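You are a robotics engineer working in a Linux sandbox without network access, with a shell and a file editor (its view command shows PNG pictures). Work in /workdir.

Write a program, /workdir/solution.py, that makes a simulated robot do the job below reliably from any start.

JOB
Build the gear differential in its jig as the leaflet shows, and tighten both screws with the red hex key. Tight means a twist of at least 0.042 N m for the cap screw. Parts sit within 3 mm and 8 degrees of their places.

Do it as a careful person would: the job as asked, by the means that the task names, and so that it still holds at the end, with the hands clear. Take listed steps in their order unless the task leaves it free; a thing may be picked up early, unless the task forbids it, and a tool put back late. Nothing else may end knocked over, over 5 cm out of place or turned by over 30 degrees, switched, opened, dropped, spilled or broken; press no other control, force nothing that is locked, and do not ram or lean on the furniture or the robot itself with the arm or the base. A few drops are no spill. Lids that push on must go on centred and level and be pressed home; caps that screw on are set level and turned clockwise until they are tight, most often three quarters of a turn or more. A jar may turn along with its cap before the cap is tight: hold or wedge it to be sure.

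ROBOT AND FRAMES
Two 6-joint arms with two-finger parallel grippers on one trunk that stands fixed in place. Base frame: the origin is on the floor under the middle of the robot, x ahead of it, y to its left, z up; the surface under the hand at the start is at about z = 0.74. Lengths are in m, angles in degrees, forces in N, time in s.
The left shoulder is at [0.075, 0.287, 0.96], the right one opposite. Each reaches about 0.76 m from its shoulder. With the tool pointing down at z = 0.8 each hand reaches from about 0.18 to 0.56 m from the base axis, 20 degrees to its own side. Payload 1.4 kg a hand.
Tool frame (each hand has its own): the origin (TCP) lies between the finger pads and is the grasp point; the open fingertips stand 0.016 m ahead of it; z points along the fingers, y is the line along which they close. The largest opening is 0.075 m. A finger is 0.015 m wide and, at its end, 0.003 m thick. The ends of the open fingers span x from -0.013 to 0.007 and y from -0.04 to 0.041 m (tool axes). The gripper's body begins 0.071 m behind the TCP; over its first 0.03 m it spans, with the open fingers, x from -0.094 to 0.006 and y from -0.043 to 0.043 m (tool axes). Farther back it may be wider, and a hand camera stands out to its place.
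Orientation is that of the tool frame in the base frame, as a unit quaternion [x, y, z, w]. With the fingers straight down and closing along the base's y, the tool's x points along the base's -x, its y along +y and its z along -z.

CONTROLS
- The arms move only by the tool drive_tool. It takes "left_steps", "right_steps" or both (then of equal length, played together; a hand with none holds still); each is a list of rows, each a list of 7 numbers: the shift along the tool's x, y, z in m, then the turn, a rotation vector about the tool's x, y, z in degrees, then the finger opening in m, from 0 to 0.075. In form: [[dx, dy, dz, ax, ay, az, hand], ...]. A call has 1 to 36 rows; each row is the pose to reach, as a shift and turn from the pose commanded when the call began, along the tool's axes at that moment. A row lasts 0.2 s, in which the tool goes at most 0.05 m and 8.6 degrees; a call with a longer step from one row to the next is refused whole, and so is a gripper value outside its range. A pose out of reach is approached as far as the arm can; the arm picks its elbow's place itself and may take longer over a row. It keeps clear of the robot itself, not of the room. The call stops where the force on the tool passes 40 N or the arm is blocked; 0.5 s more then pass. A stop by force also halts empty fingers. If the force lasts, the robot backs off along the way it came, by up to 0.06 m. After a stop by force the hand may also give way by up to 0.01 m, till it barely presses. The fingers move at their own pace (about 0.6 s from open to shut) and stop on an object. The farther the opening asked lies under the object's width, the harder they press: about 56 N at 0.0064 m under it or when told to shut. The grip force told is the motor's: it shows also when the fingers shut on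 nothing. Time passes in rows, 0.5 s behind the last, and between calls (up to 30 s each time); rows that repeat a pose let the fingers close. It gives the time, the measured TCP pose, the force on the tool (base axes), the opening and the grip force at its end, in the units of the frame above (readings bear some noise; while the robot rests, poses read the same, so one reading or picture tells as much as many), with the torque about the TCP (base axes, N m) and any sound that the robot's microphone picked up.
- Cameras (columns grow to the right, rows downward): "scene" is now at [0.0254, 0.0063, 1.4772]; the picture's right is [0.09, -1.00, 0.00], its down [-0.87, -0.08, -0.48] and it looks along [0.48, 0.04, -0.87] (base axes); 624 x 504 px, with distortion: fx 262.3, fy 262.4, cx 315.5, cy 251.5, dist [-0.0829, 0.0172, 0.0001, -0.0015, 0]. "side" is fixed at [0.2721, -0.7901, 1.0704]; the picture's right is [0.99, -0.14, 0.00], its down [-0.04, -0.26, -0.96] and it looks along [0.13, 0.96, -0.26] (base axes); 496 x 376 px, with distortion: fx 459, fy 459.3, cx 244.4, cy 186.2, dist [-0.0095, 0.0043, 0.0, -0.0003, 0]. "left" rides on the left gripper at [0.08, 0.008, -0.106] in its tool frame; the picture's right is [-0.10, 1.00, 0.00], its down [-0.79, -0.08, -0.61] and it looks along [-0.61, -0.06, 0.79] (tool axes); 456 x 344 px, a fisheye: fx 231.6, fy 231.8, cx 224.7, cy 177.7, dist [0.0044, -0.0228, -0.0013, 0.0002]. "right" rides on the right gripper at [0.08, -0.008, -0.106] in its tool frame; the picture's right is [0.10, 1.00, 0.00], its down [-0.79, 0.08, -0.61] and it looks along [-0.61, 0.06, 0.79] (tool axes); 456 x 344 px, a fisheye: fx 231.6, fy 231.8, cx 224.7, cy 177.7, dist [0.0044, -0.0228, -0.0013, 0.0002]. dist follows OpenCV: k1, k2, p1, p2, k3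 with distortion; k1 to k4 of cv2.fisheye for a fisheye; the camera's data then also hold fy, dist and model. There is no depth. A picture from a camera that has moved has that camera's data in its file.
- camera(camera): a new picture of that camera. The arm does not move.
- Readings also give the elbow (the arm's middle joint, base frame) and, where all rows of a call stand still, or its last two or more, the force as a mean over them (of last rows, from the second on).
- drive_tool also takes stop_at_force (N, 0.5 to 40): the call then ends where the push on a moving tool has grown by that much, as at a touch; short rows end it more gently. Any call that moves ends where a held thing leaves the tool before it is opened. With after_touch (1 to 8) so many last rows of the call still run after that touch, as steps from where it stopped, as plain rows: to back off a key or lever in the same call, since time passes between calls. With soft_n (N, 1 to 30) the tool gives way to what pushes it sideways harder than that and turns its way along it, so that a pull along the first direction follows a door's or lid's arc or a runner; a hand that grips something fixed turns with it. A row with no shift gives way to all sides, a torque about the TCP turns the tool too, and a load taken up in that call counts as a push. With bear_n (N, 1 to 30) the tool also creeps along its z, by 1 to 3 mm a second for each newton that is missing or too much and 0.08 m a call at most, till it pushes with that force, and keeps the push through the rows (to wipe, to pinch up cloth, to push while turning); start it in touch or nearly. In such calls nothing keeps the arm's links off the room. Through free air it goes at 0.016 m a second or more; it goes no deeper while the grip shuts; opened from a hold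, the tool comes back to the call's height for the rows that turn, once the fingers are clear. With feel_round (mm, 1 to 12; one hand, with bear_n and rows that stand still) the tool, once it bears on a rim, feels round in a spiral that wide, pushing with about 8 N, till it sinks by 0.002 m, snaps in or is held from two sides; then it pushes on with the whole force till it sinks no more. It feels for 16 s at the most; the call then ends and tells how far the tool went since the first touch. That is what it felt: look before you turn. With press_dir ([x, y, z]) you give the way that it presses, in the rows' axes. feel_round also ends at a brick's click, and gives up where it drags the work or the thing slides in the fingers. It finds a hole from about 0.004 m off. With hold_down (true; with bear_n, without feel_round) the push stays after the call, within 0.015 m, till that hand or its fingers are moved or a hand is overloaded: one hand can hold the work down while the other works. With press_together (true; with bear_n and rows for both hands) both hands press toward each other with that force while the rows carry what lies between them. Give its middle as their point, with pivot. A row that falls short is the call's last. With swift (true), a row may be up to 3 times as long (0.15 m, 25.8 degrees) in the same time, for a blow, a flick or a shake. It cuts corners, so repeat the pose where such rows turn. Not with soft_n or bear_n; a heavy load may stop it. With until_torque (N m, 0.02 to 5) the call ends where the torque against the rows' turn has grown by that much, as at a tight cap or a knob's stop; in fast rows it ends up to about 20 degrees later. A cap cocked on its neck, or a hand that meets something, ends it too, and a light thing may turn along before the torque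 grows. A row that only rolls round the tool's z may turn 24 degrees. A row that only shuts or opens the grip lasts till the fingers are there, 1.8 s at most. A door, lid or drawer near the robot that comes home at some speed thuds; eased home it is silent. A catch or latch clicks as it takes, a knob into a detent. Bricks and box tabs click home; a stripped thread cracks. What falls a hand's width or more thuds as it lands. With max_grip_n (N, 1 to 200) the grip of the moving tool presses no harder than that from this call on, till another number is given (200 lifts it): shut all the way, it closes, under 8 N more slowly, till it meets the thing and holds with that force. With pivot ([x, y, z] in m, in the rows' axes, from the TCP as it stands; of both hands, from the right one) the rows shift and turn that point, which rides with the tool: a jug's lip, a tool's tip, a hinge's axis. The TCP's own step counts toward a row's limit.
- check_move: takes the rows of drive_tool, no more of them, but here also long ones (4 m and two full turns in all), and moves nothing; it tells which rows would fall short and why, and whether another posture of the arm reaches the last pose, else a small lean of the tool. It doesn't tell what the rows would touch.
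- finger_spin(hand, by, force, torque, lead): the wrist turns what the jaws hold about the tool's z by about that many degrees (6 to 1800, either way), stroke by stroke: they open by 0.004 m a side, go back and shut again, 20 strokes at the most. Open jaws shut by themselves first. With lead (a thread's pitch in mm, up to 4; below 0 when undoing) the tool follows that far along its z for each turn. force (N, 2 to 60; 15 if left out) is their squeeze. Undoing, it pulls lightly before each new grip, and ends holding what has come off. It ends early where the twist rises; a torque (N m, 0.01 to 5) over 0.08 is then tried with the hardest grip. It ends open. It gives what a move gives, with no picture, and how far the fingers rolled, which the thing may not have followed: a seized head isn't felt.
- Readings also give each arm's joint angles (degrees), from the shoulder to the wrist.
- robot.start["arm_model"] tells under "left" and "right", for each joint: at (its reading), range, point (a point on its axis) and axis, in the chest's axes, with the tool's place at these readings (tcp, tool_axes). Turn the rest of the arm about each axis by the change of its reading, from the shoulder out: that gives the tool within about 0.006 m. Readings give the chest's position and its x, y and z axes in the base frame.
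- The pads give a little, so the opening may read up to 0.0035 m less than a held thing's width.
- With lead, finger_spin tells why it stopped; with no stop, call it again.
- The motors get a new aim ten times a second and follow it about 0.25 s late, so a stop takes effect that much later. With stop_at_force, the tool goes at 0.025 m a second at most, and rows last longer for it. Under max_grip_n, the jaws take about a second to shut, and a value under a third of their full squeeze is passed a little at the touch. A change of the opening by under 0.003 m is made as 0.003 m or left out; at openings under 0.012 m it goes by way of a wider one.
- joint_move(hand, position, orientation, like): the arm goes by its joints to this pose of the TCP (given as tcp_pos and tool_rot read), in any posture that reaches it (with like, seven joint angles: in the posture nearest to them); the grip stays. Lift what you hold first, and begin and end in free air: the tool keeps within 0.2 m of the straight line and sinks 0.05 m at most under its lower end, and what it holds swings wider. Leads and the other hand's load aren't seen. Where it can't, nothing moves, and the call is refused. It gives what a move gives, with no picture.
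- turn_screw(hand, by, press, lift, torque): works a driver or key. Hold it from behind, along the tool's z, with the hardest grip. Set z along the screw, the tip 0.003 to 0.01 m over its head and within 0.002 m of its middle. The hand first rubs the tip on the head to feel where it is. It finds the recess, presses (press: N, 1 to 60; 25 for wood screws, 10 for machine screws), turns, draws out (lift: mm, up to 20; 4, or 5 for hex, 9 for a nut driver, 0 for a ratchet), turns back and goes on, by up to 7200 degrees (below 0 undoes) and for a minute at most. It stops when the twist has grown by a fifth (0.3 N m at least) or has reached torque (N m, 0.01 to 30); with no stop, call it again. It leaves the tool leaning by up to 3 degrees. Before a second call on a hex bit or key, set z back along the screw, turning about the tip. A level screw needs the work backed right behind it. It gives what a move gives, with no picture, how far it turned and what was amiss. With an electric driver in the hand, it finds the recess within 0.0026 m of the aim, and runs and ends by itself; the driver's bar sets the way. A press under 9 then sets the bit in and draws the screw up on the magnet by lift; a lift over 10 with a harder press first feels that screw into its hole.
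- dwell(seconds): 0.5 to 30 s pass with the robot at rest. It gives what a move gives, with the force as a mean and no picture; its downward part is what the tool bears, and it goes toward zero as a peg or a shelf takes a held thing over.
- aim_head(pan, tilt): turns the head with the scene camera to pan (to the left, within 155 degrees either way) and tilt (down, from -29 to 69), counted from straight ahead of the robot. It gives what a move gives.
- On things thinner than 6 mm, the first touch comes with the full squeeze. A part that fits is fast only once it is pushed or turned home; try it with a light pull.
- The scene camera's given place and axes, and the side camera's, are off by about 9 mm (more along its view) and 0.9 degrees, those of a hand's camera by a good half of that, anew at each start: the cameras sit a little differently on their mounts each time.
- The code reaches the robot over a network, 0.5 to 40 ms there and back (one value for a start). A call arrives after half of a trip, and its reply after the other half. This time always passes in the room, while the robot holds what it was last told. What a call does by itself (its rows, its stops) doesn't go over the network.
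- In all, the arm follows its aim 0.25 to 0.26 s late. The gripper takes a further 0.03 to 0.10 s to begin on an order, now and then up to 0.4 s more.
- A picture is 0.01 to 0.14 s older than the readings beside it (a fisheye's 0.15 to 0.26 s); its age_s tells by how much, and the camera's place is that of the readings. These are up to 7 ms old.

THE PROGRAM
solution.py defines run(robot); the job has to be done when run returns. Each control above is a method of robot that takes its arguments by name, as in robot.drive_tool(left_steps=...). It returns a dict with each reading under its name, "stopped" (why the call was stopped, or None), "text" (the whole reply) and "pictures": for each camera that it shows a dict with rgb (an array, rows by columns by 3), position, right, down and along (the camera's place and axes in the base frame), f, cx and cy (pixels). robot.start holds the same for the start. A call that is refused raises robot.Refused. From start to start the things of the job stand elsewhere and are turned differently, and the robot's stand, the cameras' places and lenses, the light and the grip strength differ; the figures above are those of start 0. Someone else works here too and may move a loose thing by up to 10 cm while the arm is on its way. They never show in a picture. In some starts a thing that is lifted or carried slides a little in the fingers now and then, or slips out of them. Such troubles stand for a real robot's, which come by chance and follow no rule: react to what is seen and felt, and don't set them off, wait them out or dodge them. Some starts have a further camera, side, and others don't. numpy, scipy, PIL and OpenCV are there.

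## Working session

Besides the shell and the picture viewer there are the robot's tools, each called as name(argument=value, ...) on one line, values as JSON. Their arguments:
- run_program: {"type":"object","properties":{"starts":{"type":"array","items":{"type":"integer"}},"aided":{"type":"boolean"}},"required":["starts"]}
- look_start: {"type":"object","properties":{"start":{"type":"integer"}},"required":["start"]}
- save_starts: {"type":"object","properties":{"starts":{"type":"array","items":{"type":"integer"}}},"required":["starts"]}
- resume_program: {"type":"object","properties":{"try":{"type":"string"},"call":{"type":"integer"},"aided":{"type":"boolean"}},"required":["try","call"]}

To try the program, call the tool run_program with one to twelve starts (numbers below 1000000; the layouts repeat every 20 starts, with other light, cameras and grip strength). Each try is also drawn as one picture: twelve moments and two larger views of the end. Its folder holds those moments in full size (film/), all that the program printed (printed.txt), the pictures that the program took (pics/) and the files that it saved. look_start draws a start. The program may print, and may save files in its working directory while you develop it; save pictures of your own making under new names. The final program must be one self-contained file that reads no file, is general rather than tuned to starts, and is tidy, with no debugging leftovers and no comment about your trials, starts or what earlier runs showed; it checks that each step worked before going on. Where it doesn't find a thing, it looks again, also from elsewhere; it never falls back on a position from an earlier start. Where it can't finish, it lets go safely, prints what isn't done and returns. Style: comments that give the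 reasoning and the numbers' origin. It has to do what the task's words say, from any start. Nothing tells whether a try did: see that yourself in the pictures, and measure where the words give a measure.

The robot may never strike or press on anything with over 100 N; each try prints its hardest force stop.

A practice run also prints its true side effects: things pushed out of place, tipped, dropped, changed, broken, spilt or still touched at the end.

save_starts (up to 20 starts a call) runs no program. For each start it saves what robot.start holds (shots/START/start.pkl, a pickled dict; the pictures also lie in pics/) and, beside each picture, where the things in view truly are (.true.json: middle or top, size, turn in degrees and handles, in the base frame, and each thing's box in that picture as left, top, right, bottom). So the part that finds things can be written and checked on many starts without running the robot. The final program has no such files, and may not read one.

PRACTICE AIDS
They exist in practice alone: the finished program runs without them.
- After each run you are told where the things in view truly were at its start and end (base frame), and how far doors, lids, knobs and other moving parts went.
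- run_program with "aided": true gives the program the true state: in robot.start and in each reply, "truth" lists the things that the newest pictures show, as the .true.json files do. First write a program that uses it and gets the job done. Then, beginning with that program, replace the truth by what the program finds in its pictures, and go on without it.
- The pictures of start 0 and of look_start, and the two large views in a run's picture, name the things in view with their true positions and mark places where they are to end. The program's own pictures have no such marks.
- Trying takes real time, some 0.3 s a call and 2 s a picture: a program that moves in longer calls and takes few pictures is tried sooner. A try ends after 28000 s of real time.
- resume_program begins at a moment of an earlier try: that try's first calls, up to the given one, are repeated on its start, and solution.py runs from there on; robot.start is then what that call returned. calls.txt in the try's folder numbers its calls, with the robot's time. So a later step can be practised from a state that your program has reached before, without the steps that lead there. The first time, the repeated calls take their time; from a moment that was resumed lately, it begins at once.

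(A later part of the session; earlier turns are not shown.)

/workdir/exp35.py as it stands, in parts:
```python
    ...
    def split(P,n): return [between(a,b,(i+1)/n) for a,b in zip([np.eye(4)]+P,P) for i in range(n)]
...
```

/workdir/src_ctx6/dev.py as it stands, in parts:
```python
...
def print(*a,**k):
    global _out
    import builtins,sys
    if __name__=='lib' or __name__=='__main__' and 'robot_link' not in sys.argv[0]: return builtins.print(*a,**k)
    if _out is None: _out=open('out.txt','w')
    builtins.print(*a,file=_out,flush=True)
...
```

```bash
cd /workdir; cat src/k_fit.py src/dev.py lib.py
```

```text
# ---------------------------------------------------------------------------- putting parts in

class Fit:
    """How a part sits on its base and gets there, in mm.

    `at` is its frame in the base's, `folds` the number of turns about its axis that are as good. It begins to
    engage at each of the `heights` over its seat, and is let go at `drop`, where the fingers would meet the case.
    `twist` (degrees) is how far it is wiggled if it does not go in, `push` (N) how hard it is pressed home.
    """

    def __init__(self, base, at, folds, heights, drop=0, twist=0, push=0):
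        self.base, self.at, self.folds, self.twist, self.push = base, at, folds, twist * RAD, push
        self.heights, self.drop = np.array(heights) * MM, drop * MM


ROUND = 24  # folds that stand for any turn
FITS = {"case": Fit("jig", spot(0, 0, 28.5, 90), 2, [14.3], twist=5),
        "lower sun": Fit("case", spot(0, 0, -10.3), ROUND, [29.8], 25.3),
        "cross": Fit("case", spot(0, 0, 31.5, 45), 4, [8.8], 5.8, 5),
        "upper sun": Fit("case", spot(0, 0, 73.3) @ frame(R=rx(math.pi)), ROUND, [3], 1.5),
        "gasket": Fit("case", spot(0, 0, 38.3), 4, [5.7], 3),
        "ring": Fit("case", spot(0, 0, 39.8), 4, [33.5, 4.2], twist=4),
        "first screw": Fit("ring", spot(PITCH / MM, 0, -2.3), ROUND, [9.5]),
        "second screw": Fit("ring", spot(PITCH / MM, 0, -2.3, 180), ROUND, [9.5]),
        "bearing": Fit("ring", spot(0, 0, 9.9), ROUND, [11.1], push=20),
        "cup": Fit("ring", spot(0, 0, 21.2), ROUND, [12.3], twist=35, push=15)}
GAP = 2.5 * MM  # a part is lined up this far over where it engages; heights are known to about a millimetre
# Where a part is offered, against the aim, while it does not go in: holes take it from about 0.5 mm off.
OFFERS = [np.zeros(3)] * 2 + [rz((a + 40 * r) * RAD) @ X * r * MM for r in (0.7, 1.4) for a in (0, 180, 60, 240, 120, 300)]


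class Fitter(Handler):
    """Puts the parts in, and checks each."""

    def __init__(self, robot):
        super().__init__(robot)
        self.fits, self.done = dict(FITS), []

    def seat(self, name, fold=0):
        """A part's place on its base as that is known now. The base stands level."""
        fit, base = self.fits[name], self.things[self.fits[name].base]
        T = frame(base.centre(), rz(heading(base.T))) @ frame(-base.shape.mid)
        return T @ fit.at @ frame(R=rz(2 * math.pi * fold / fit.folds))

    def headroom(self, name):
        """The height over its seat at which a part passes 15 mm over all that is built there."""
        seat = self.seat(name)
        top = max([TABLE] + [apply(t.T, t.shape.skin)[:, 2].max() for t in self.things.values()
                             if t.name in self.done and norm((t.centre() - seat[:3, 3])[:2]) < 0.06])
        return 0.015 + max(self.fits[name].heights[0] + GAP, top - lowest(self.things[name].at(seat)))

    def unsettle(self):
        """Allows for the case's play in the jig, a millimetre and two or three degrees, after it was touched."""
        for name in self.firm[len(MARKS):]:
            self.world.loosen(self.things[name], spread([0.5, 0.5, 0.05], [0.05, 0.05, 0.8]))

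    def line_up(self, hand, goal, foot, allow, height=GAP, rounds=2):
        """Brings the tool to `height` over the pose goal(), on the arc along which touch_down will take it there.

        `foot` is the point of the held thing that has to be exact.
        """
        thing = self.world.held(hand)
        for _ in range(rounds):
            self.watch(hand)
            if hand.unsure:
                self.observe(hand, apply(thing.T, foot))
            point = apply(goal() @ self.load(hand)[1], foot)
            way = hand.downward(point)
            hand.settle(lifted(goal(), way * height / way[2]), point + way * height / way[2], allow)

    def enter(self, hand, name, fold, height, floor):
        """Gets the held part started where it engages, at `height` over its seat, and takes it down to `floor`."""
        thing, fit = self.things[name], self.fits[name]
        foot = Z * (thing.shape.lo if thing.T[2, 2] > 0 else thing.shape.hi)
        allow = np.r_[0.3 * MM, 0.3 * MM, MM, RAD, RAD, (0.7 if 1 < fit.folds < ROUND else 3) * RAD]

        def goal(up):
            return lifted(self.seat(name, fold) @ inv(self.load(hand)[1]), offer + up * Z)

        def over():
            return thing.T[2, 3] - self.seat(name)[2, 3]

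        for count, offer in enumerate(OFFERS):
            hand.slide(goal(height + GAP + 0.002), 0.008, count == 0)
            hand.unsure |= count in (1, 8)
            self.line_up(hand, lambda: goal(height), foot, allow)
            print("   hover", count, (gap(thing.T, self.seat(name, fold)) * SC).round(1), end="")  #dev
            hand.touch_down(apply(thing.T, foot), over() - height + 0.0015, 1.5)
            print(" touch", (gap(thing.T, self.seat(name, fold)) * SC).round(1), end="")  #dev
            hand.slide(goal(floor - 0.001), 0.003, False)
            print(" down", (gap(thing.T, self.seat(name, fold)) * SC).round(1), hand.force)  #dev
            for start, end in ((0, 1), (1, 0), (0, -1), (-1, 0)) if fit.twist else ():
                if over() > floor + 0.0018:
                    hand.press_round(goal(floor), apply(thing.T, foot), start * fit.twist, end * fit.twist, 3)
                    print("   twist", (gap(thing.T, self.seat(name, fold)) * SC).round(1), hand.force)  #dev
            self.unsettle()
            if over() < floor + 0.0018:
                return
        hand.withdraw(lifted(hand.tool(), 0.01))
        raise Trouble(f"the {name} does not go in")

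    def insert(self, hand, name, fold):
        thing, fit = self.things[name], self.fits[name]
        self.travel(hand, lifted(self.seat(name, fold) @ inv(self.load(hand)[1]), self.headroom(name)))
        self.watch(hand, True)
        for height in fit.heights:
            self.enter(hand, name, fold, height, max(fit.drop, height - 0.006))
        # Folds are alike, so the part's axes are now counted like its base's; a round part keeps its own.
        seat = self.seat(name)
        seat = turned(seat, seat[:3, 3], (heading(thing.T) - heading(seat)) * (fit.folds == ROUND))
        if fit.heights[-1] - 0.006 > fit.drop:
            hand.slide(lifted(hand.tool(), (seat - thing.T)[:3, 3] + (fit.drop - 0.001) * Z), 0.004, False)
        print("   home", (gap(thing.T, seat) * SC).round(1), hand.force)  #dev
        if name in SCREWS:
            # A screw's tip tends to stay on the edge of the gasket's hole, 2.3 mm short of the thread.
            hand.stir(thing.T[:3, 3], 3, 3)
            print("   stirred", (gap(thing.T, seat) * SC).round(1), hand.force)  #dev
            hand.touch_down(thing.centre(), 0, 0)
        if fit.push:
            hand.touch_down(thing.centre(), 0, fit.push)
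            print("   pushed", (gap(thing.T, seat) * SC).round(1), hand.force)  #dev
            hand.touch_down(thing.centre(), 0, 0)
        self.unsettle()
        self.let_go(hand, seat, spread([0.6, 0.6, 0.3], [0.3, 0.3, 1.5]), max(0.03, self.headroom(name) - fit.drop))

    def inspect(self, hand, name):
        """Looks from two sides at a part that has been put in, and raises Trouble if it is seen to be amiss."""
        thing = self.things[name]
        views = self.look_round(thing.centre(), (-40, 40), 20 if name == "lower sun" else 40, 0.18, thing, hand=hand)
        if name not in ("case", "key") and sum(view.scores.get("case", 1) < 0.12 for view in views) > 1:
            raise Spoilt("the case has left the jig")
        # Only a screw's head shows, which tells nothing of its tilt; but a screw that leans has its head off.
        loose = spread(1.5, 0.01) if name in SCREWS else spread([1.5, 1.5, 2], [5, 5, 3])
        scene, best = [t for t in self.things.values() if t is not thing], (0, None, None)
        for up in np.r_[0, 0.004:self.fits[name].heights[0] + GAP:0.005]:
            trial = thing.at(lifted(thing.T, up))
            score, cov = fit_thing(trial, views, scene, loose)
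            print("   inspect %.0f: %.2f" % (up * 1e3, score), (gap(trial.T, thing.T) * SC).round(1), "off", ((trial.centre() - apply(self.seat(name), thing.shape.mid)) * 1e3).round(1))  #dev
            best = max(best, (score + 0.05 * (up == 0), trial, cov), key=lambda fit: fit[0])
            if best[0] > 0.5:
                break
        score, trial, cov = best
        dev_thing(self, name, "placed")  #dev
        if score < 0.3:
            # It can't be made out here; unless it turns up on the table, the fingers' word has to do.
            try:
                self.hunt(name)
            except Trouble:
                self.world.put(thing, spread(0.6, 1))
                return
            raise Trouble(f"the {name} has fallen off")
        off = trial.centre() - apply(self.seat(name), thing.shape.mid)
        if abs(off[2]) > 0.0024 or norm(off[:2]) > (0.0022 if name in SCREWS else 0.0035) or HOLDS[name].tilt(trial.T) > 8:
            self.world.put(trial, cov + spread(0.5, 1))
            raise Trouble(f"the {name} does not sit right")

    def fetch(self, name):
        """Takes a part so that it can be put in. Returns the hand and the fold of the seat.

        A part that lies awkwardly is first stood up on a free spot, unless it would hardly stay standing;
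        if it can't even be stood up from where it lies, it is laid down elsewhere.
        """
        fit, hold = self.fits[name], HOLDS[name]

        def plans(thing):
            direct = self.plan(thing, self.placing(seats, self.headroom(name) - fit.drop))
            awkward = not direct or hold.sway and hold.tilt(thing.T) > 15 and abs(direct.grip[2, 2]) < math.cos(27 * RAD)
            detour = self.plan(thing, self.resting(thing)) if awkward and name != "key" else None
            return direct, None if direct and detour and hold.tilt(detour.place) > 45 else detour

        def prospect(thing):
            direct, detour = plans(thing)
            return detour.cost + 2 if detour else direct.cost if direct else 20

        for rounds_left in (3, 2, 1, 0):
            thing = self.study(name)
            seats = [lifted(self.seat(name, fold), fit.drop) for fold in range(fit.folds)]
            direct, detour = plans(thing)
            if detour and rounds_left:
                self.take(thing, detour)
                self.tried.pop()
                self.put_aside(detour.hand, prospect)
            elif direct:
                self.take(thing, direct)
                return direct.hand, [seat is direct.place for seat in seats].index(True)
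            else:
                break
        raise Trouble(f"no grip on the {name}")

    def put_in(self, name):
        hand, fold = self.fetch(name)
        self.insert(hand, name, fold)
        self.inspect(hand, name)
        if name in ("case", "ring"):
            self.firm.append(name)
import pickle as _pk, time as _tm, os as _os, io as _io
np.set_printoptions(precision=3,suppress=True,linewidth=170)
SC=np.array([1e3,1e3,1e3,57.3,57.3,57.3])
_out=None
def print(*a,**k):
    global _out
    import builtins,sys
    if __name__=='lib' or __name__=='__main__' and 'robot_link' not in sys.argv[0]: return builtins.print(*a,**k)
    if _out is None: _out=open('out.txt','w')
    builtins.print(*a,file=_out,flush=True)
class Rec:
    """dev only: logs calls"""
    def __init__(s,robot):
        s.r=robot;s.start=robot.start;s.Refused=robot.Refused;s.f=open('log.pkl','wb');s.n=0;s.tag=None;s.truth={};s.t=0
        s.put('start',{},robot.start)
    def put(s,name,k,r):
        r=dict(r);s.t=r.get('t',s.t)
        if r.get('truth'):
            s.last_truth=r['truth']
            for n in {t['name'] for t in r['truth']}:
                new=[t for t in r['truth'] if t['name']==n]
                old=[o for o in s.truth.get(n,[]) if all(norm(np.array(o['centre'])-t['centre'])>.006 for t in new)]
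                s.truth[n]=(new+old)[:2 if n in('sun gear','cap screw') else 1]
        if r.get('pictures'): r['pictures']={c:{**p,'rgb':cv2.imencode('.png',p['rgb'])[1]} for c,p in r['pictures'].items() if c=='scene' or name=='start'}
        _pk.dump((name,k,r,s.tag),s.f);s.f.flush()
    def __getattr__(s,name):
        def f(**k):
            try: r=getattr(s.r,name)(**k)
            except s.Refused as e:
                print('REFUSED',name,e);raise
            s.n+=1;s.put(name,k,r)
            if name in('finger_spin','turn_screw') or r.get('stopped') or 'bear_n' in k or 'sound' in r.get('text','') or 'out of reach' in r.get('text',''):
                print('  [%d %s] %s | %s'%(s.n,name,(r.get('stopped') or '')[:110],' ; '.join(l for l in r['text'].split('\n') if not l.startswith(('left_','right_','chest','head pan','stopped','t:','truth')))[:200]))
            return r
        return f
def load_log(d):
    L=[];f=open(d+'/log.pkl','rb')
    while True:
        try: e=_pk.load(f)
        except EOFError: break
        for p in (e[2].get('pictures') or {}).values(): p['rgb']=cv2.imdecode(p['rgb'],1)
        L.append(e)
    return L
def rpose(r,h): return frame(r[h+'_tcp_pos'],Rotation.from_quat(r[h+'_tool_rot']).as_matrix())
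def down(p,yaw=0,pitch=0,side=0): return frame(p,rz(yaw*RAD)@rx(side*RAD)@ry((180-pitch)*RAD))
class _P(_pk.Pickler):
    def persistent_id(s,o):
        if isinstance(o,type) and globals().get(o.__name__) is o and o.__module__ not in('builtins',) and not o.__module__.startswith(('scipy','numpy')): return 'c:'+o.__name__
        if isinstance(o,Rec): return 'robot'
        if isinstance(o,Shape):
            for k,v in SHAPES.items():
                if v is o: return 's:'+k
    def reducer_override(s,o):
        if type(o).__name__ in globals() and globals()[type(o).__name__] is type(o) and hasattr(o,'__dict__') and not type(o).__module__.startswith(('scipy','numpy')):
            d=dict(o.__dict__)
            if 'cache' in d: d['cache']={}
            return (_blank_proxy,(type(o),),d)
        return NotImplemented
import copyreg as _cr
_blank_proxy=object.__new__
def dev_dump(o,f): _P(open(f,'wb')).dump(o)
def dev_load(f,robot=None):
    class U(_pk.Unpickler):
        def persistent_load(s,p): return robot if p=='robot' else SHAPES[p[2:]] if p[0]=='s' else globals()[p[2:]]
    return U(open(f,'rb')).load()
_t0=_tm.time()
def dev_mark(cell,name):
    cell.ncalls=cell.robot.n;cell.seen_truth=cell.robot.truth
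    dev_dump(cell,'cp_%s.pkl'%name.replace(' ','_'))
    import resource
    print('=== CHECKPOINT',name,'call',cell.robot.n,'t',cell.robot.t,'real %.0f cpu %.0f MB %d'%(_tm.time()-_t0,_tm.process_time(),resource.getrusage(0).ru_maxrss/1024))
def dev_resume(robot,run,name):
    c=dev_load('/workdir/runs/%s/cp_%s.pkl'%(run,name.replace(' ','_')),robot);robot.n=c.ncalls;robot.truth=c.seen_truth
    return c
def dev_look(cell,hand,view,wanted):
    n=cell.robot.n;o=[]
    for k,v in view.scores.items():
        if v is None: continue
        f=view.last[k];o.append('%s %.2f'%(k,v)+(' %s v%.1f m%.0f'%((f[0]*SC).round(1),f[1],f[2]) if any(t.name==k for t in wanted) or f[2]>25 else ''))
    print(' look',n,hand.name,'|'.join(o),'' if view.steady else 'UNSTEADY')
    _os.makedirs('v',exist_ok=True);held=cell.world.held(hand)
    dev_dump((view,[t.at(t.T.copy()) for t in cell.things.values()],[t.name for t in wanted]+([held.name] if held else []),hand.tool()),'v/%04d.pkl'%n)
TRUE_NAME={'key':'red hex key','case':'differential case','gasket':'gasket','bearing':'hub bearing','ring':'ring gear','cross':'planet cross','sun':'sun gear','cup':'drive cup','screw':'cap screw'}
def dev_off(cell):
    j=cell.robot.truth.get('differential jig');J=cell.things['jig'].T
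    if not j: return np.eye(4)
    return frame([*j[0]['centre'][:2],TABLE],rz((j[0]['yaw']+90)*RAD))@inv(J)
def dev_thing(cell,name,tag):
    t=cell.things[name];T=dev_off(cell)@t.T;c=apply(T,t.shape.mid);ts=cell.robot.truth.get(TRUE_NAME[KIND[name]],[])
    o='  THING %s %s %s tilt %.0f yaw %.0f'%(name,tag,(c*1e3).round(1),math.acos(np.clip(T[2,2],-1,1))/RAD,math.atan2(T[1,0],T[0,0])/RAD)
    if ts:
        u=min(ts,key=lambda u:norm(u['centre']-c));d=(u['centre']-c)*1e3
        o+=' | truth %s tilt %d yaw %d'%(d.round(1),u['tilt'],u['yaw'])+' BAD'*int(norm(d)>3.5 or abs(u['tilt']-math.acos(np.clip(T[2,2],-1,1))/RAD)>6)
    print(o)
def dev_plan(thing,found):
    cost,hand,hold,grip,opening,place=found
    print("plan",thing.name,hand.name,round(cost,2),(hand.joints_for(thing.T@grip,0)/RAD).round(0),(hand.joints_for(place@grip,0)/RAD).round(0),round(opening,3),"lean %.0f"%(math.acos(min(1,abs(grip[2,2])))/RAD),(apply(inv(grip),hold.point)*1e3).round(1),'to',(place[:3,3]*1e3).round(),'tilt %.0f'%hold.tilt(place))
def dev_screw(cell,name):
    p=cell.head(name);o=[t for t in getattr(cell.robot,'last_truth',[]) if t['name']=='red hex key' or t['name']=='cap screw' and norm(np.array(t['centre'][:2])-apply(dev_off(cell),p)[:2])<.01]
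    if o: print('    truth',[(t['name'][:3],t['centre'][2],t['yaw'],t['tilt']) for t in o])
import glob,os,sys,pickle
for _f in sorted(glob.glob('/workdir/src/[a-z]_*.py'))+['/workdir/src/dev.py']: exec(compile(open(_f).read(),_f,'exec'))
from mont import mont
def overlay(v,things,others=(),k=2,box=None,gamma=1):
    im=v.rgb[:,:,::-1].copy()
    if gamma!=1: im=((im/255.)**gamma*255).astype(np.uint8)
    x0,y0,x1,y1=box if box is not None else (0,0,im.shape[1],im.shape[0])
    M=np.array([[k,0,-k*x0+(k-1)/2],[0,k,-k*y0+(k-1)/2]],float)
    im=cv2.warpAffine(im,M,(int((x1-x0)*k),int((y1-y0)*k)),flags=cv2.INTER_CUBIC)
    for t in things:
        e=Edges(v,t,list(others)+list(things),most=3000)
        for p,n in zip(e.px@M[:,:2].T+M[:,2],e.n):
            d=np.array([n[1],-n[0]])*0.8
            cv2.line(im,tuple(np.int32((p-d)*16)),tuple(np.int32((p+d)*16)),(255,0,255),1,cv2.LINE_AA,4)
    return im
def around(v,p,r):
    c=v.project(np.array(p,float));w=r/norm(p-v.T[:3,3])*v.f[0];return (c[0]-w,c[1]-w,c[0]+w,c[1]+w)
def crop(v,things,p,r,size=300,others=(),gamma=1):
    b=around(v,p,r);return cv2.resize(overlay(v,things,others,size/(b[2]-b[0]),b,gamma),(size,size))
```

```bash
cd /workdir; awk '/^sweep/{f=1} f' runs/036_start92/out.txt | grep -v settle | cut -c1-150 | head -150
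```

```text
sweep first screw right [307. 123.]
 look 453 right flange board 0.96|jig 0.90|gear board 0.96|ring 0.75|case 0.59 
 look 455 right flange board 0.95|jig 0.88|gear board 0.96|ring 0.66|case 0.64 
 look 457 left gear board 0.95|jig 0.86|flange board 0.96|key 0.88 [ 0.7 -1.5  0.2 -0.1 -0.9 -0.1] v1.8 m3 
 look 458 right flange board 0.95|jig 0.90|gear board 0.96|ring 0.65|case 0.68 
   observed [-0.1 -0.6  1.   0.1 -0.7 -0. ] at point [-0.3 -0.6  1. ]
 look 461 right flange board 0.91|jig 0.72|gear board 0.95|ring 0.71|case 0.22 
 look 465 right flange board 0.89|jig 0.70|gear board 0.96|ring 0.70|case 0.28 
 stroke 0 miss 0 head [-0.  -0.  -1.8] hover [0.8 0.8 2.5]
     307 [-0.1  0.4 -2.2] top -2.3 in [-0.4 -1.3  2.9] [-0.03 -0.03  0.  ]
     276 [ 1.8 -0.6 -2.3] lag 0.16 ex -0.14 in [-3.1 -1.2  3.1] [0.01 0.06 0.04]
     245 [ 1.9 -1.3 -2.5] lag 0.11 ex -0.19 in [-4.2 -2.7  3.3] [-0.01  0.04  0.06]
     214 [ 1.8 -2.  -2.2] lag 0.03 ex -0.27 in [2.2 1.4 3.2] [-0.03  0.04  0.04]
     183 [ 1.7 -2.3 -2.1] lag 0.22 ex -0.08 in [1.7 0.3 5.1] [-0.04  0.1   0.04]
     152 [ 1.5 -2.4 -2.2] lag 0.26 ex -0.04 in [1.7 0.8 5.2] [0.01 0.05 0.04]
     123 [-0.7 -0.6 -2.2] lag 0.34 ex 0.04 in [2.3 1.4 4.5] [0.01 0.02 0.01]
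    truth [('cap', 0.814, -143.0, 0), ('red', 0.876, -55.0, 1)]
 look 476 right flange board 0.91|jig 0.73|gear board 0.94|ring 0.68|case 0.17 
 stroke 1 miss 0 head [-0.   0.3 -2.3] hover [1.  0.5 2.5]
     307 [ 0.   0.3 -2.3] top -2.7 in [-0.1 -0.6  3.2] [-0.02  0.    0.01]
     276 [ 1.8 -1.1 -2.3] lag 0.06 ex -0.24 in [-3.8 -1.9  2.1] [-0.04  0.05  0.02]
     245 [ 1.9 -1.2 -2.3] lag 0.10 ex -0.20 in [-2.7 -2.2  3.2] [0.   0.06 0.07]
     214 [ 2.  -2.2 -1.7] lag -0.13 ex -0.43 in [2.2 1.6 3.4] [-0.03  0.03  0.03]
     183 [ 1.6 -2.7 -2.1] lag 0.38 ex 0.08 in [1.3 1.4 4.5] [0.02 0.07 0.03]
     152 [ 1.3 -2.9 -2. ] lag 0.18 ex -0.12 in [1.2 1.2 4.4] [0.01 0.03 0.02]
     123 [-0.9 -1.2 -2.2] lag 0.38 ex 0.08 in [2.5 1.1 4.6] [0.02 0.   0.01]
    truth [('cap', 0.814, 34.0, 0), ('red', 0.875, -55.0, 0)]
 look 494 right flange board 0.89|jig 0.73|gear board 0.95|ring 0.70|case 0.26 
 stroke 2 miss 0 head [-0.   0.5 -2.7] hover [1.1 0.6 4.3]
     307 [-0.1 -0.3 -2.3] top -3.2 in [-0.5 -0.5  3.1] [-0.01  0.    0.02]
     276 [ 1.6 -1.  -2.4] lag -0.01 ex -0.31 in [-4.1 -2.   3.7] [-0.02  0.04  0.01]
     245 [ 1.9 -1.3 -2.3] lag -0.21 ex -0.51 in [-2.9 -1.6  3.6] [-0.03  0.06  0.01]
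     214 [ 2.  -2.3 -1.8] lag 0.18 ex -0.12 in [2.6 2.5 4.7] [-0.03  0.07  0.07]
     183 [ 1.8 -2.7 -2. ] lag 0.10 ex -0.20 in [1.8 1.2 5.1] [-0.03  0.05  0.05]
     152 [ 1.  -3.  -1.9] lag 0.16 ex -0.14 in [2.4 1.4 4. ] [-0.01  0.05  0.02]
     123 [-0.7 -1.1 -2.1] lag 0.52 ex 0.22 in [ 2.  -0.1  3.1] [ 0.   -0.01  0.04]
    truth [('cap', 0.814, -147.0, 0), ('red', 0.875, -54.0, 1)]
 look 508 right flange board 0.89|jig 0.71|gear board 0.95|ring 0.68|case 0.14 
   watch 0.41 0.51 [-1.   0.2 -0.7 -0.1  0.4 -0. ] None 
 stroke 3 miss 0 head [-0.1  0.3 -3.2] hover [0.7 0.7 3. ]
     307 [ 0.3  0.5 -2. ] top -3.6 in [ 0.1 -0.8  3.4] [-0.03  0.   -0.02]
     276 [ 1.5 -0.9 -2.3] lag 0.04 ex -0.03 in [-2.4 -1.4  2.8] [-0.01  0.05  0.06]
     245 [ 2.  -1.5 -2.1] lag 0.05 ex -0.05 in [-2.8 -1.6  3.7] [-0.03  0.03  0.02]
     214 [ 1.6 -2.1 -1.8] lag 0.14 ex 0.10 in [2.5 1.9 4.4] [0.   0.04 0.05]
     183 [ 1.5 -2.8 -1.8] lag 0.19 ex -0.02 in [2.1 1.3 4.3] [-0.02  0.07  0.  ]
     152 [ 1.2 -3.4 -1.9] lag 0.40 ex 0.23 in [2.3 1.6 5. ] [0.02 0.05 0.02]
     123 [-1.2 -1.6 -1.9] lag 0.59 ex 0.21 in [1.9 1.5 3.7] [ 0.05 -0.02  0.02]
    truth [('cap', 0.813, 32.0, 0), ('red', 0.875, -54.0, 1)]
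 look 524 right flange board 0.91|jig 0.75|gear board 0.95|ring 0.67|case 0.27 
 stroke 4 miss 0 head [ 0.1  0.6 -3.6] hover [0.9 0.8 4.6]
     307 [ 0.1  0.  -2.1] top -4.1 in [-0.4  0.4  1.7] [-0.02 -0.01  0.04]
     276 [ 1.4 -0.9 -2.3] lag -0.03 ex -0.08 in [-2.1 -2.   2.1] [-0.03  0.07  0.  ]
     245 [ 1.5 -1.3 -2.3] lag 0.22 ex 0.15 in [-2.7 -1.6  3.6] [-0.04  0.04  0.03]
     214 [ 1.6 -2.3 -1.5] lag 0.10 ex 0.01 in [3.  0.7 4.5] [0.   0.05 0.03]
     183 [ 1.2 -2.7 -1.7] lag 0.04 ex -0.16 in [2.2 0.2 4.8] [-0.01  0.04  0.01]
     152 [ 0.7 -3.1 -1.8] lag 0.26 ex 0.04 in [0.9 0.4 3.5] [-0.02  0.04  0.04]
     123 [-1.2 -1.7 -1.8] lag 0.44 ex -0.01 in [1.6 1.  3.2] [0.   0.03 0.03]
    truth [('cap', 0.813, -152.0, 0), ('red', 0.874, -55.0, 1)]
 look 536 right flange board 0.89|jig 0.73|gear board 0.95|ring 0.68|case 0.30 
 stroke 5 miss 0 head [ 0.1  0.6 -4.1] hover [0.6 0.7 3.4]
     307 [-0.4 -0.  -2.1] top -4.5 in [-0.2 -0.7  1.9] [-0.02  0.01 -0.01]
     276 [ 1.6 -0.9 -2.1] lag -0.08 ex -0.11 in [-3.2 -1.8  3.5] [-0.01  0.03  0.04]
     245 [ 2.1 -1.3 -2. ] lag 0.00 ex -0.09 in [-3.2 -2.1  2.9] [-0.01  0.04  0.03]
     214 [ 1.8 -2.2 -1.7] lag 0.18 ex 0.08 in [1.9 1.7 3.7] [ 0.05 -0.01  0.02]
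     183 [ 1.6 -2.9 -1.6] lag 0.28 ex 0.09 in [2.6 1.3 5. ] [-0.01  0.01  0.05]
     152 [ 1.3 -3.2 -1.8] lag 0.15 ex -0.10 in [2.7 0.7 3.7] [-0.01  0.07  0.03]
     123 [-1.4 -1.6 -1.9] lag 0.50 ex 0.06 in [2.8 0.8 4. ] [ 0.05 -0.02  0.02]
    truth [('cap', 0.812, 27.0, 0), ('red', 0.875, -54.0, 1)]
 look 549 right flange board 0.90|jig 0.72|gear board 0.95|ring 0.69|case 0.25 
 stroke 6 miss 0 head [-0.2  0.6 -4.5] hover [0.8 0.8 2.3]
     307 [-0.5  0.7 -2. ] top -5.0 in [ 0.  -1.8  2. ] [-0.03  0.    0.  ]
     276 [ 1.7 -1.1 -2. ] lag 0.06 ex 0.05 in [-2.5 -1.6  3.8] [-0.02  0.09  0.05]
     245 [ 2.  -1.8 -2.1] lag 0.06 ex -0.01 in [-2.7 -2.   4.4] [0.   0.07 0.04]
     214 [ 1.9 -2.6 -1.7] lag -0.05 ex -0.17 in [1.4 1.1 5. ] [0.02 0.03 0.03]
     183 [ 1.3 -3.4 -1.6] lag 0.19 ex -0.02 in [2.6 1.7 4.8] [0.   0.   0.06]
     152 [ 1.1 -3.5 -1.9] lag 0.40 ex 0.18 in [1.5 1.3 3.9] [-0.03  0.02  0.02]
     123 [-0.8 -1.5 -1.7] lag 0.50 ex 0.03 in [1.2 1.4 3.5] [ 0.   -0.01  0.04]
    truth [('cap', 0.812, -154.0, 0), ('red', 0.874, -54.0, 1)]
 look 562 right flange board 0.92|jig 0.75|gear board 0.95|ring 0.70|case 0.25 
 stroke 7 miss 0 head [-0.5  1.  -5. ] hover [0.8 0.7 4.5]
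     307 [-0.1 -0.1 -1.2] top -5.5  [-1.3 -0.7  3.4] [-0.01  0.02 -0.03]
     276 [ 1.9 -1.3 -1.5] lag 0.10 ex 0.06  [-3.4 -1.5  3. ] [0.   0.09 0.07]
     245 [ 2.2 -2.1 -1.7] lag -0.04 ex -0.10  [-4.3 -2.3  2.8] [-0.03  0.07  0.03]
     214 [ 1.7 -3.1 -1.4] lag 0.27 ex 0.17  [2.7 1.5 3.2] [-0.03  0.02  0.02]
     183 [ 1.4 -3.4 -1.4] lag 0.08 ex -0.11  [1.9 0.7 3. ] [-0.06  0.04  0.07]
     152 [ 0.8 -4.  -1.6] lag 0.26 ex 0.00  [1.9 1.  3.1] [-0.04  0.06  0.04]
     123 [-1.4 -2.  -1.6] lag 0.47 ex -0.03  [3.  0.9 2.7] [ 0.02 -0.02  0.01]
    truth [('cap', 0.812, 28.0, 0), ('red', 0.874, -54.0, 1)]
 look 576 right flange board 0.94|jig 0.72|gear board 0.95|ring 0.70|case 0.31 
 look 580 right flange board 0.91|jig 0.72|gear board 0.94|ring 0.68|case 0.26 
 stroke 8 miss 1 head [-0.5  1.  -5.5] hover [1.  0.6 4.4]
     307 [-0.1 -0.5 -1.8] top -5.9  [ 0.  -0.5  4.2] [-0.04  0.01 -0.01]
     276 [ 1.5 -1.5 -1.7] lag 0.18 ex 0.13  [-3.5 -2.4  2.9] [-0.02  0.08  0.02]
     245 [ 2.  -2.1 -1.8] lag -0.14 ex -0.19 in [-3.1 -1.5  2.1] [0.01 0.07 0.06]
     214 [ 0.8 -1.7 -1.3] lag 0.07 ex -0.05 in [2.9 1.2 3.6] [-0.03  0.02  0.02]
     183 [ 0.4 -2.5 -1.5] lag 0.18 ex -0.01 in [1.  0.6 4.6] [-0.02  0.07  0.  ]
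     152 [-0.2 -2.8 -1.4] lag 0.47 ex 0.22 in [ 1.7 -0.2  2.9] [0.02 0.02 0.03]
     123 [-2.7 -1.1 -1.3] lag 0.70 ex 0.21 in [2.4 0.2 2.5] [ 0.01 -0.02  0.03]
    truth [('cap', 0.811, -153.0, 0), ('red', 0.873, -53.0, 2)]
 look 593 right flange board 0.91|jig 0.70|gear board 0.95|ring 0.68|case 0.35 
 stroke 9 miss 0 head [ 0.7 -0.2 -5.9] hover [0.8 0.8 2.4]
     307 [0.1 0.3 0. ] top -5.7  [-1.9 -0.9  5.3] [-0.02 -0.04  0.01]
     276 [ 0.6 -0.4  0.1] lag 0.23 ex 0.17  [-3.  -2.3  3.8] [-0.04  0.02  0.06]
     245 [ 1.2 -1.9  0.3] lag 0.07 ex 0.03  [-2.1 -2.   2.6] [-0.05  0.04  0.04]
     214 [ 0.8 -2.8  0.9] lag 0.13 ex 0.03  [2.4 1.5 2.6] [0.   0.04 0.01]
     183 [ 0.7 -2.2 -0.8] lag 0.16 ex -0.03  [1.3 1.7 0.8] [-0.03  0.05  0.  ]
     152 [ 0.3 -2.3 -1.8] lag 0.18 ex -0.07  [1.3 0.5 3.3] [-0.01  0.07  0.05]
     123 [-2.4 -0.9 -2. ] lag 0.41 ex -0.08 in [2.1 0.4 2.4] [ 0.01 -0.01  0.  ]
    truth [('cap', 0.811, 36.0, 0), ('red', 0.872, -54.0, 1)]
 look 610 right flange board 0.91|jig 0.71|gear board 0.95|ring 0.70|case 0.34 
 stroke 10 miss 0 head [ 0.7 -0.2 -5.7] hover [0.7 0.9 3.9]
     307 [-0.4 -0.2  0. ] top -5.9  [-1.1 -1.   5.2] [-0.01  0.01 -0.01]
     276 [ 0.7 -1.6  0.2] lag 0.13 ex 0.07  [-2.9 -1.2  3. ] [-0.01  0.08  0.02]
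     245 [ 1.7 -1.8  0.1] lag 0.15 ex 0.10  [-3.9 -2.1  2.6] [-0.01  0.05  0.02]
     214 [ 1.  -2.5  0.5] lag 0.03 ex -0.08  [3.2 1.8 1.6] [0.   0.09 0.04]
     183 [ 1.6 -2.2  0.3] lag -0.06 ex -0.24  [1.7 1.8 0.4] [ 0.    0.07 -0.01]
     152 [ 0.2 -2.4 -0.7] lag 0.36 ex 0.10  [0.9 1.  3.5] [0.01 0.05 0.03]
     123 [-2.1 -1.  -2.1] lag 0.46 ex -0.02 in [2.8 0.5 2.5] [0.03 0.   0.01]
    truth [('cap', 0.811, -94.0, 0), ('red', 0.873, -54.0, 1)]
 look 623 right flange board 0.89|jig 0.73|gear board 0.95|ring 0.71|case 0.31 
 stroke 11 miss 0 head [ 0.7 -0.2 -5.9] hover [1.  0.5 3.2]
     307 [ 0.4 -0.4  0. ] top -6.1  [-1.3  0.2  6.5] [-0.01  0.01  0.01]
     276 [ 1.4 -1.2  0.3] lag 0.08 ex 0.02  [-2.7 -1.9  2.8] [-0.02  0.07  0.05]
     245 [ 1.5 -1.9  0.1] lag -0.44 ex -0.50  [-3.7 -2.9  2.5] [0.   0.01 0.03]
     214 [ 0.7 -3.   0.6] lag -0.14 ex -0.24  [1.7 1.4 2.4] [-0.04  0.05  0.03]
     183 [ 0.7 -2.4 -2.1] lag 0.05 ex -0.13 in [3.  1.1 2.2] [0.01 0.06 0.  ]
     152 [-0.1 -2.9 -2.2] lag 0.27 ex 0.01 in [1.3 1.2 4.7] [-0.03  0.06  0.03]
     123 [-1.9 -1.5 -2.2] lag 0.80 ex 0.33 in [2.1 0.7 3.7] [-0.01  0.06  0.01]
    truth [('cap', 0.811, 96.0, 0), ('red', 0.873, -53.0, 1)]
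 look 636 right flange board 0.89|jig 0.71|gear board 0.94|ring 0.71|case 0.33 
 stroke 12 miss 0 head [ 0.7 -0.2 -6.1] hover [0.9 0.6 3. ]
     307 [-0.  -0.1  0. ] top -6.5  [0.1 0.7 5.7] [-0.03  0.01  0.01]
     276 [ 2.  -1.2  0.2] lag 0.02 ex -0.06  [-4.  -1.6  1.5] [0.02 0.07 0.01]
     245 [ 4.9 -1.   0.3] lag 0.19 ex 0.14  [-1.9 -1.8  1.9] [-0.02  0.04  0.01]
    beside [ 5.5 -1.4 -3. ]
    truth [('cap', 0.81, 69.0, 0), ('red', 0.872, 35.0, 0)]
 look 647 right flange board 0.88|jig 0.71|gear board 0.95|ring 0.69|case 0.25 
 look 656 right flange board 0.91|jig 0.70|gear board 0.94|ring 0.69|case 0.30 
 stroke 13 miss 1 head [ 0.7 -0.2 -6.5] hover [1.2 0.6 4.1]
     307 [ 0.3 -0.6  0. ] top -6.4  [-1.3  0.2  4.9] [0.   0.01 0.04]
     276 [ 4.3 -0.2 -0.1] lag 0.27 ex 0.20  [-3.9 -1.9  2.1] [-0.04  0.05  0.02]
    beside [ 5.6 -1.2 -3.8]
    truth [('cap', 0.81, 67.0, 0), ('red', 0.871, 66.0, 1)]
 look 666 right flange board 0.91|jig 0.71|gear board 0.95|ring 0.68|case 0.22 
 look 670 right flange board 0.88|jig 0.72|gear board 0.95|ring 0.69|case 0.31 
 stroke 14 miss 2 head [ 0.7 -0.2 -6.4] hover [0.7 0.8 3.6]
     307 [0.4 0.3 0. ] top -6.8  [-1.2 -0.9  6. ] [ 0.05  0.01 -0.02]
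     276 [4.6 0.4 0.4] lag 0.15 ex 0.08  [-3.  -1.7  3. ] [0.02 0.04 0.02]
    beside [ 6.2 -0.3 -3.3]
    truth [('cap', 0.81, 64.0, 0), ('red', 0.869, 66.0, 0)]
```

```bash
cd /workdir; cat > ks.py <<'EOF'
import sys,re
f=sys.argv[1];lo=int(sys.argv[2]) if len(sys.argv)>2 else 0;hi=int(sys.argv[3]) if len(sys.argv)>3 else 999
cur=None;n=0
def num(s): return [float(x) for x in s.split()]
def out():
    global cur,n
    if cur:
        n+=1
        if lo<=n<hi:
            r=cur['rows']
            print(n,cur['h'],'|',' '.join('%.1f,%.1f,%.1f%s'%(*a[0],'*'*a[2]) for a in r[:1]+r[1:][::2]),cur.get('b',''),'lag',max([a[1] for a in r] or [0]),cur.get('t',''))
    cur=None
for l in open(f):
    if l.startswith(('sweep','SKIP','Stopped')) or 'trying again' in l or 'observed' in l or 'SLIP' in l or l.startswith('plan key') or 'REFUSED' in l or 'glide off' in l:
        out()
        if lo<=n<hi and (n or l.startswith(('sweep','plan key'))): print(l.strip()[:150])
    m=re.match(r' stroke (\d+) miss (\d+) head \[(.*?)\] hover \[(.*?)\]',l)
    if m: out();cur={'h':'m%s h%s'%(m[2],','.join('%.1f'%x for x in num(m[3]))),'rows':[]};continue
    if cur:
        m=re.match(r'\s+(-?\d+) \[(.*?)\] (lag (\S+) ex (\S+)|top \S+) (in)?',l)
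        if m: cur['rows'].append((num(m[2]),float(m[4] or 0),bool(m[6])))
        m=re.match(r'\s+beside \[(.*?)\]',l)
        if m: cur['b']='B'+','.join('%.1f'%x for x in num(m[1]))
        if l.startswith('    truth'): cur['t']=' '.join('%s %d/%d/%d'%(a[0][0],round(a[1]*1000)-800,a[2],a[3]) for a in eval(l[10:]))
out()
EOF
python3 ks.py runs/036_start92/out.txt 13; python3 ks.py runs/036_start95/out.txt 0 45
```

```text
13 m0 h0.7,-0.2,-6.1 | -0.0,-0.1,0.0 2.0,-1.2,0.2 B5.5,-1.4,-3.0 lag 0.19 c 10/69/0 r 72/35/0
14 m1 h0.7,-0.2,-6.5 | 0.3,-0.6,0.0 4.3,-0.2,-0.1 B5.6,-1.2,-3.8 lag 0.27 c 10/67/0 r 71/66/1
15 m2 h0.7,-0.2,-6.4 | 0.4,0.3,0.0 4.6,0.4,0.4 B6.2,-0.3,-3.3 lag 0.15 c 10/64/0 r 69/66/0
16 m3 h0.7,-0.2,-6.8 | -0.2,-0.2,0.0 2.0,-0.6,0.3 1.5,-1.1,-1.9* 1.2,-1.9,-2.2*  lag 1.77 c 10/-15/0 r 71/6/1
sweep second screw right [302. 118.]
watch 0.58 0.74 [ 0.2  1.3 -0.8  0.6  0.2 -0. ] (np.int64(112), np.float64(0.6875)) SLIP
watch 0.51 0.73 [ 0.6  1.6 -1.4  1.   0.1 -0.2] (np.int64(275), np.float64(0.7454545454545455)) SLIP
observed [ 0.1  0.2  0.1  0.2 -0.1 -0.3] at point [0.  0.1 0.1]
17 m0 h-0.0,-0.0,-1.8 | -0.4,-0.2,-0.2 1.1,-0.4,-0.2 2.0,-1.4,-0.1 1.7,-2.2,-0.3  lag 0.49 c 14/0/0 r 78/-60/1
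18 m1 h-0.0,-0.0,-2.3 | 0.0,0.1,-0.1 1.3,-0.7,-0.2 1.8,-1.6,-0.0 1.2,-2.7,-0.2  lag 0.28 c 14/-178/0 r 76/-60/1
19 m2 h-0.0,-0.0,-2.7 | 0.5,0.2,0.0 2.0,-1.2,-0.5 1.8,-2.1,-0.2 1.3,-2.7,-0.4  lag 0.34 c 14/0/0 r 74/-59/1
20 m3 h-0.0,-0.0,-2.9 | -0.7,-0.7,-0.3 0.3,-0.9,-0.2 1.5,-0.9,-0.2 2.5,-3.1,-2.7*  lag 0.41 c 13/-159/0 r 75/-60/1
21 m0 h0.0,-0.0,-3.3 | -0.6,1.1,-1.7 1.5,0.6,-2.6* 2.2,-1.3,-2.5* 1.9,-3.4,-2.6*  lag 0.56 c 13/22/0 r 75/-60/1
22 m0 h0.9,0.3,-3.8 | -0.1,-0.7,0.0 0.7,-1.4,-0.2 0.6,-2.1,-0.3 2.0,-3.2,-2.8*  lag 0.4 c 13/-151/0 r 73/-59/1
23 m0 h0.9,0.3,-4.2 | -1.1,0.2,-2.2* 1.2,-0.4,-2.4* 2.8,-1.8,-2.4* 2.5,-3.4,-2.6*  lag 0.54 c 12/28/0 r 72/-60/0
24 m0 h0.3,0.4,-4.6 | -0.4,0.5,-2.2* 1.4,-0.3,-2.5* 2.9,-1.9,-2.5* 2.6,-4.2,-2.5*  lag 0.75 c 12/-151/0 r 72/-58/0
25 m0 h0.0,0.7,-5.1 | -0.5,0.1,-2.0* 1.6,-0.2,-2.3* 3.3,-1.9,-2.4* 3.2,-3.9,-2.2*  lag 0.58 c 12/27/0 r 72/-59/0
26 m0 h-0.3,0.8,-5.5 | -0.3,-0.4,-1.9* 1.5,-0.1,-2.2* 3.3,-1.4,-2.3* B3.2,-4.0,-2.3 lag 0.37 c 11/-127/0 r 71/-31/0
27 m1 h-0.4,0.6,-6.0 | -0.2,0.3,-0.5 1.8,0.2,-1.8* 2.3,-1.6,-1.9* B2.1,-4.1,-2.1 lag 0.13 c 11/110/0 r 71/-30/1
28 m2 h0.7,0.7,-6.4 | 0.6,0.6,0.0 2.4,-0.8,-0.0 2.7,-3.1,-0.1 2.5,-3.8,-1.3  lag 0.53 c 11/-39/0 r 71/-59/0
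29 m0 h0.7,0.7,-6.0 | 0.0,-0.2,0.0 1.7,-1.3,-0.0 2.1,-2.7,-0.0 2.3,-3.8,-2.4*  lag 0.78 c 10/162/0 r 71/-58/0
30 m0 h0.7,0.7,-6.4 | -0.7,0.6,-0.8 1.1,0.2,-1.2 2.0,-0.3,-1.0  lag 2.14 c 10/115/0 r 71/77/1
observed [-0.   1.8  0.6  0.9 -0.2  0.2] at point [-0.   1.8  0.6]
stopped in row 3 (left hand): the force on the tool passed its limit at 40 N (the readings are from after the stop); the commanded pose is now the mea
plan key right 2.04 [ 11.  21. 118.  29.   4. -79.] [ 10.  27. 105.  47.   1. -80.] 0.029 lean 5 [ 0.  0. -4.] to [ 416. -288.  758.] tilt 0
sweep first screw right [144.  80.]
1 m0 h-0.0,-0.0,-1.8 | -1.0,-0.0,-0.5 0.3,-0.7,-0.4  lag 0.46 c 14/-174/0 r 73/-95/2
2 m1 h-0.0,-0.0,-2.0 |  B-3.8,-2.7,-6.2 lag 0 c 14/-174/0 r 73/-30/2
3 m2 h-0.0,-0.0,-2.2 |  B-1.7,-0.4,-6.0 lag 0 c 14/-174/0 r 74/-24/3
4 m3 h-0.0,-0.0,-2.5 | -1.5,-0.7,-0.2 -0.2,-1.2,0.3  lag 0.26 c 14/123/0 r 72/-95/3
watch 0.23 0.59 [-0.1 -0.7  0.5 -0.9  0.2  0.9] (np.int64(447), np.float64(0.7002237136465325)) SLIP
observed [-1.7  0.6  0.   0.6  0.9  0.7] at point [-1.7  0.6  0. ]
5 m4 h0.0,0.0,-2.7 | -0.1,0.7,-0.1 1.2,-0.3,0.4  lag 0.29 c 14/59/0 r 72/-96/2
6 m5 h0.0,0.0,-2.9 | -0.7,-0.4,0.0 -0.3,-0.9,-0.1  lag 0.27 c 14/-8/0 r 75/-96/2
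7 m6 h0.0,0.0,-3.0 |  B-4.8,-0.7,-6.9 lag 0 c 14/-8/0 r 74/-34/3
8 m7 h0.0,0.0,-3.3 | 0.4,-0.5,0.0 0.6,-1.2,0.2  lag 0.48 c 14/-69/0 r 74/-95/2
9 m8 h0.0,0.0,-3.2 | 0.4,1.3,0.0 1.0,0.4,0.2  lag 0.38 c 14/-133/0 r 74/-96/2
watch 0.26 0.59 [-0.2 -0.9  0.2 -1.1  0.5  0.9] (np.int64(537), np.float64(0.7802607076350093)) SLIP
observed [-0.5  0.5 -0.2  0.3  0.2  0.5] at point [-0.5  0.5 -0.2]
10 m9 h0.0,0.0,-3.4 | -1.2,-0.6,0.0 -0.9,-0.9,-0.2  lag 0.19 c 14/165/0 r 75/-97/2
11 m10 h0.0,0.0,-3.4 | -0.9,1.3,-0.0 0.8,0.7,0.2  lag 0.56 c 14/101/0 r 72/-97/2
12 m11 h0.0,0.0,-3.6 | -0.2,-1.4,-0.1 -0.1,-1.7,0.1  lag 0.53 c 13/36/0 r 74/-96/2
13 m12 h0.0,0.0,-3.8 |  B-3.4,-1.1,-5.7 lag 0 c 13/36/0 r 72/-34/3
14 m13 h0.0,0.0,-4.1 |  B-1.5,-1.4,-5.5 lag 0 c 13/36/0 r 72/-27/3
watch 0.31 0.56 [ 0.4 -1.6  1.2 -1.5  0.4  0.5] (np.int64(579), np.float64(0.8272884283246977)) SLIP
observed [-2.3  0.9  0.1  0.9  1.9  0.1] at point [-2.3  0.9  0.1]
15 m14 h0.0,0.0,-4.3 |  B-1.9,0.4,-5.4 lag 0 c 13/36/0 r 72/-37/2
the first screw does not get tight; trying again
sweep first screw right [160.  96.]
observed [-0.3  0.8 -0.6  0.4  0.1  0. ] at point [-0.3  0.6 -0.6]
16 m0 h0.0,0.0,-4.5 | -0.6,0.5,0.0 1.5,-1.3,0.5  lag 0.42 c 13/-30/0 r 72/-81/3
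17 m1 h0.0,0.0,-4.0 | -0.6,0.4,0.0 0.3,-1.2,0.2  lag 0.74 c 13/-96/0 r 73/-81/2
18 m2 h0.0,0.0,-4.1 | -0.1,0.7,0.0 0.7,-1.3,-0.3  lag 0.59 c 13/-158/0 r 73/-80/2
19 m3 h0.0,0.0,-4.0 | -0.8,-0.6,-0.1 0.6,-1.8,0.4  lag 0.49 c 13/142/0 r 73/-81/2
observed [-0.7  0.9 -0.5  0.6  0.2  0.1] at point [-0.7  0.9 -0.5]
20 m4 h0.0,0.0,-4.2 | -1.4,0.9,-0.5 0.3,-0.6,-0.3  lag 0.72 c 13/75/0 r 72/-81/1
21 m5 h0.0,0.0,-4.5 | -0.8,-1.1,-0.4 0.5,-2.8,-0.1  lag 0.52 c 13/10/0 r 72/-81/1
22 m6 h0.0,0.0,-4.7 | -1.3,0.5,-0.4 -0.8,-1.2,-0.3  lag 0.58 c 13/-52/0 r 72/-81/2
23 m7 h0.0,0.0,-4.9 | -0.2,-0.9,-0.1 1.1,-2.5,0.1  lag 0.56 c 12/-117/0 r 72/-81/1
24 m8 h0.0,0.0,-5.1 |  B-0.5,1.8,-5.5 lag 0 c 12/-117/0 r 71/-11/3
observed [-0.2  0.1  0.1  0.   0.1 -0.1] at point [-0.2  0.1  0.1]
25 m9 h0.0,0.0,-5.4 | -1.7,-1.0,0.0 -1.6,-1.8,-0.1  lag 0.61 c 12/-178/0 r 72/-80/1
26 m10 h0.0,0.0,-5.2 | -1.2,1.2,-0.1 0.7,-1.1,0.1  lag 0.47 c 12/117/0 r 71/-81/2
watch 0.36 0.51 [-0.1 -0.3  0.9 -0.1  0.8  0.1] (np.int64(264), np.float64(0.8787878787878788)) SLIP
watch 0.28 0.52 [ 1.6 -1.4  1.4 -1.4 -0.8  0.4] (np.int64(471), np.float64(0.7855626326963907)) SLIP
observed [-1.7  0.1 -0.7  0.1  0.9  0. ] at point [-1.7  0.1 -0.7]
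27 m11 h0.0,0.0,-5.4 | -0.5,-0.7,0.0 0.7,-2.9,0.5  lag 0.57 c 12/57/0 r 70/-80/2
28 m12 h0.0,0.0,-5.0 |  B-3.8,-0.4,-5.0 lag 0 
the right arm can't reach there; trying again
sweep first screw right [164. 100.]
observed [-1.2  1.2 -0.7  0.7  0.7  0. ] at point [-0.9  0.9 -0.7]
29 m0 h0.0,0.0,-5.2 | -0.7,-0.0,0.0 0.2,-1.5,0.4  lag 0.35 c 12/4/0 r 70/-77/3
30 m0 h1.0,1.5,-5.3 |  B-1.7,0.1,-5.1 lag 0 
the right arm can't reach there; trying again
sweep first screw right [167. 103.]
observed [-0.1  0.4 -0.   0.3  0.   0.1] at point [-0.1  0.3 -0. ]
31 m0 h1.0,1.5,-5.6 | -1.6,0.0,-4.7* B2.2,-0.7,-5.3 lag 0.0 c 12/4/0 r 70/-41/2
32 m1 h0.0,1.5,-5.8 | -1.8,0.2,-4.7* 0.1,1.2,-4.9* B2.1,1.2,-5.2 lag 0.77 c 12/4/0 r 69/-74/3
33 m2 h-1.1,1.7,-6.0 | -1.9,-1.5,-4.4* B1.0,0.6,-5.1 lag 0.0 c 12/5/0 r 71/-40/2
34 m3 h-2.2,0.8,-6.2 | -3.2,-1.5,-4.2* -1.2,1.7,-4.5*  lag 0.75 c 12/5/0 r 70/-74/3
35 m0 h-4.1,-0.1,-6.5 | -1.9,-1.1,-3.7* -1.9,0.5,-4.0*  lag 1.06 c 12/5/0 r 70/-73/3
36 m0 h-5.3,-0.7,-6.7 | -1.9,-0.9,-3.7* 0.3,-0.2,-4.2*  lag 0.39 c 12/4/0 r 70/-74/3
37 m0 h-6.4,-1.3,-6.9 | -2.1,-0.8,-3.9* 1.1,0.2,-3.9*  lag 0.7 c 12/4/0 r 70/-74/3
38 m0 h-7.7,-1.7,-7.0 | -1.8,-1.4,-3.7* 1.3,-0.1,-3.8*  lag 0.61 c 12/4/0 r 68/-73/2
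39 m0 h-8.8,-2.6,-7.0 | -2.2,-1.9,-3.8* 2.1,0.3,-3.8*  lag 0.64 c 12/4/0 r 69/-74/2
40 m0 h-10.1,-3.7,-7.0 | -3.0,-1.0,-3.7* 3.6,-1.0,-4.0*  lag 0.29 c 12/4/0 r 69/-74/3
41 m0 h-11.9,-4.3,-7.0 | -1.4,-1.1,-4.0* 3.6,-1.6,-3.7*  lag 0.18 c 12/4/0 r 71/-74/3
42 m0 h-12.7,-4.9,-7.0 | -1.3,-0.5,-3.7* 1.7,-0.7,-4.2*  lag 0.5 c 12/4/0 r 69/-74/2
43 m0 h-13.5,-5.2,-7.0 | -1.3,-1.2,-3.7* 1.5,0.3,-3.7*  lag 0.74 c 12/4/0 r 69/-74/2
44 m0 h-14.3,-5.9,-7.0 | -1.4,-1.0,-3.6* 0.9,-0.8,-4.2*  lag 0.39 c 12/4/0 r 70/-74/2
```

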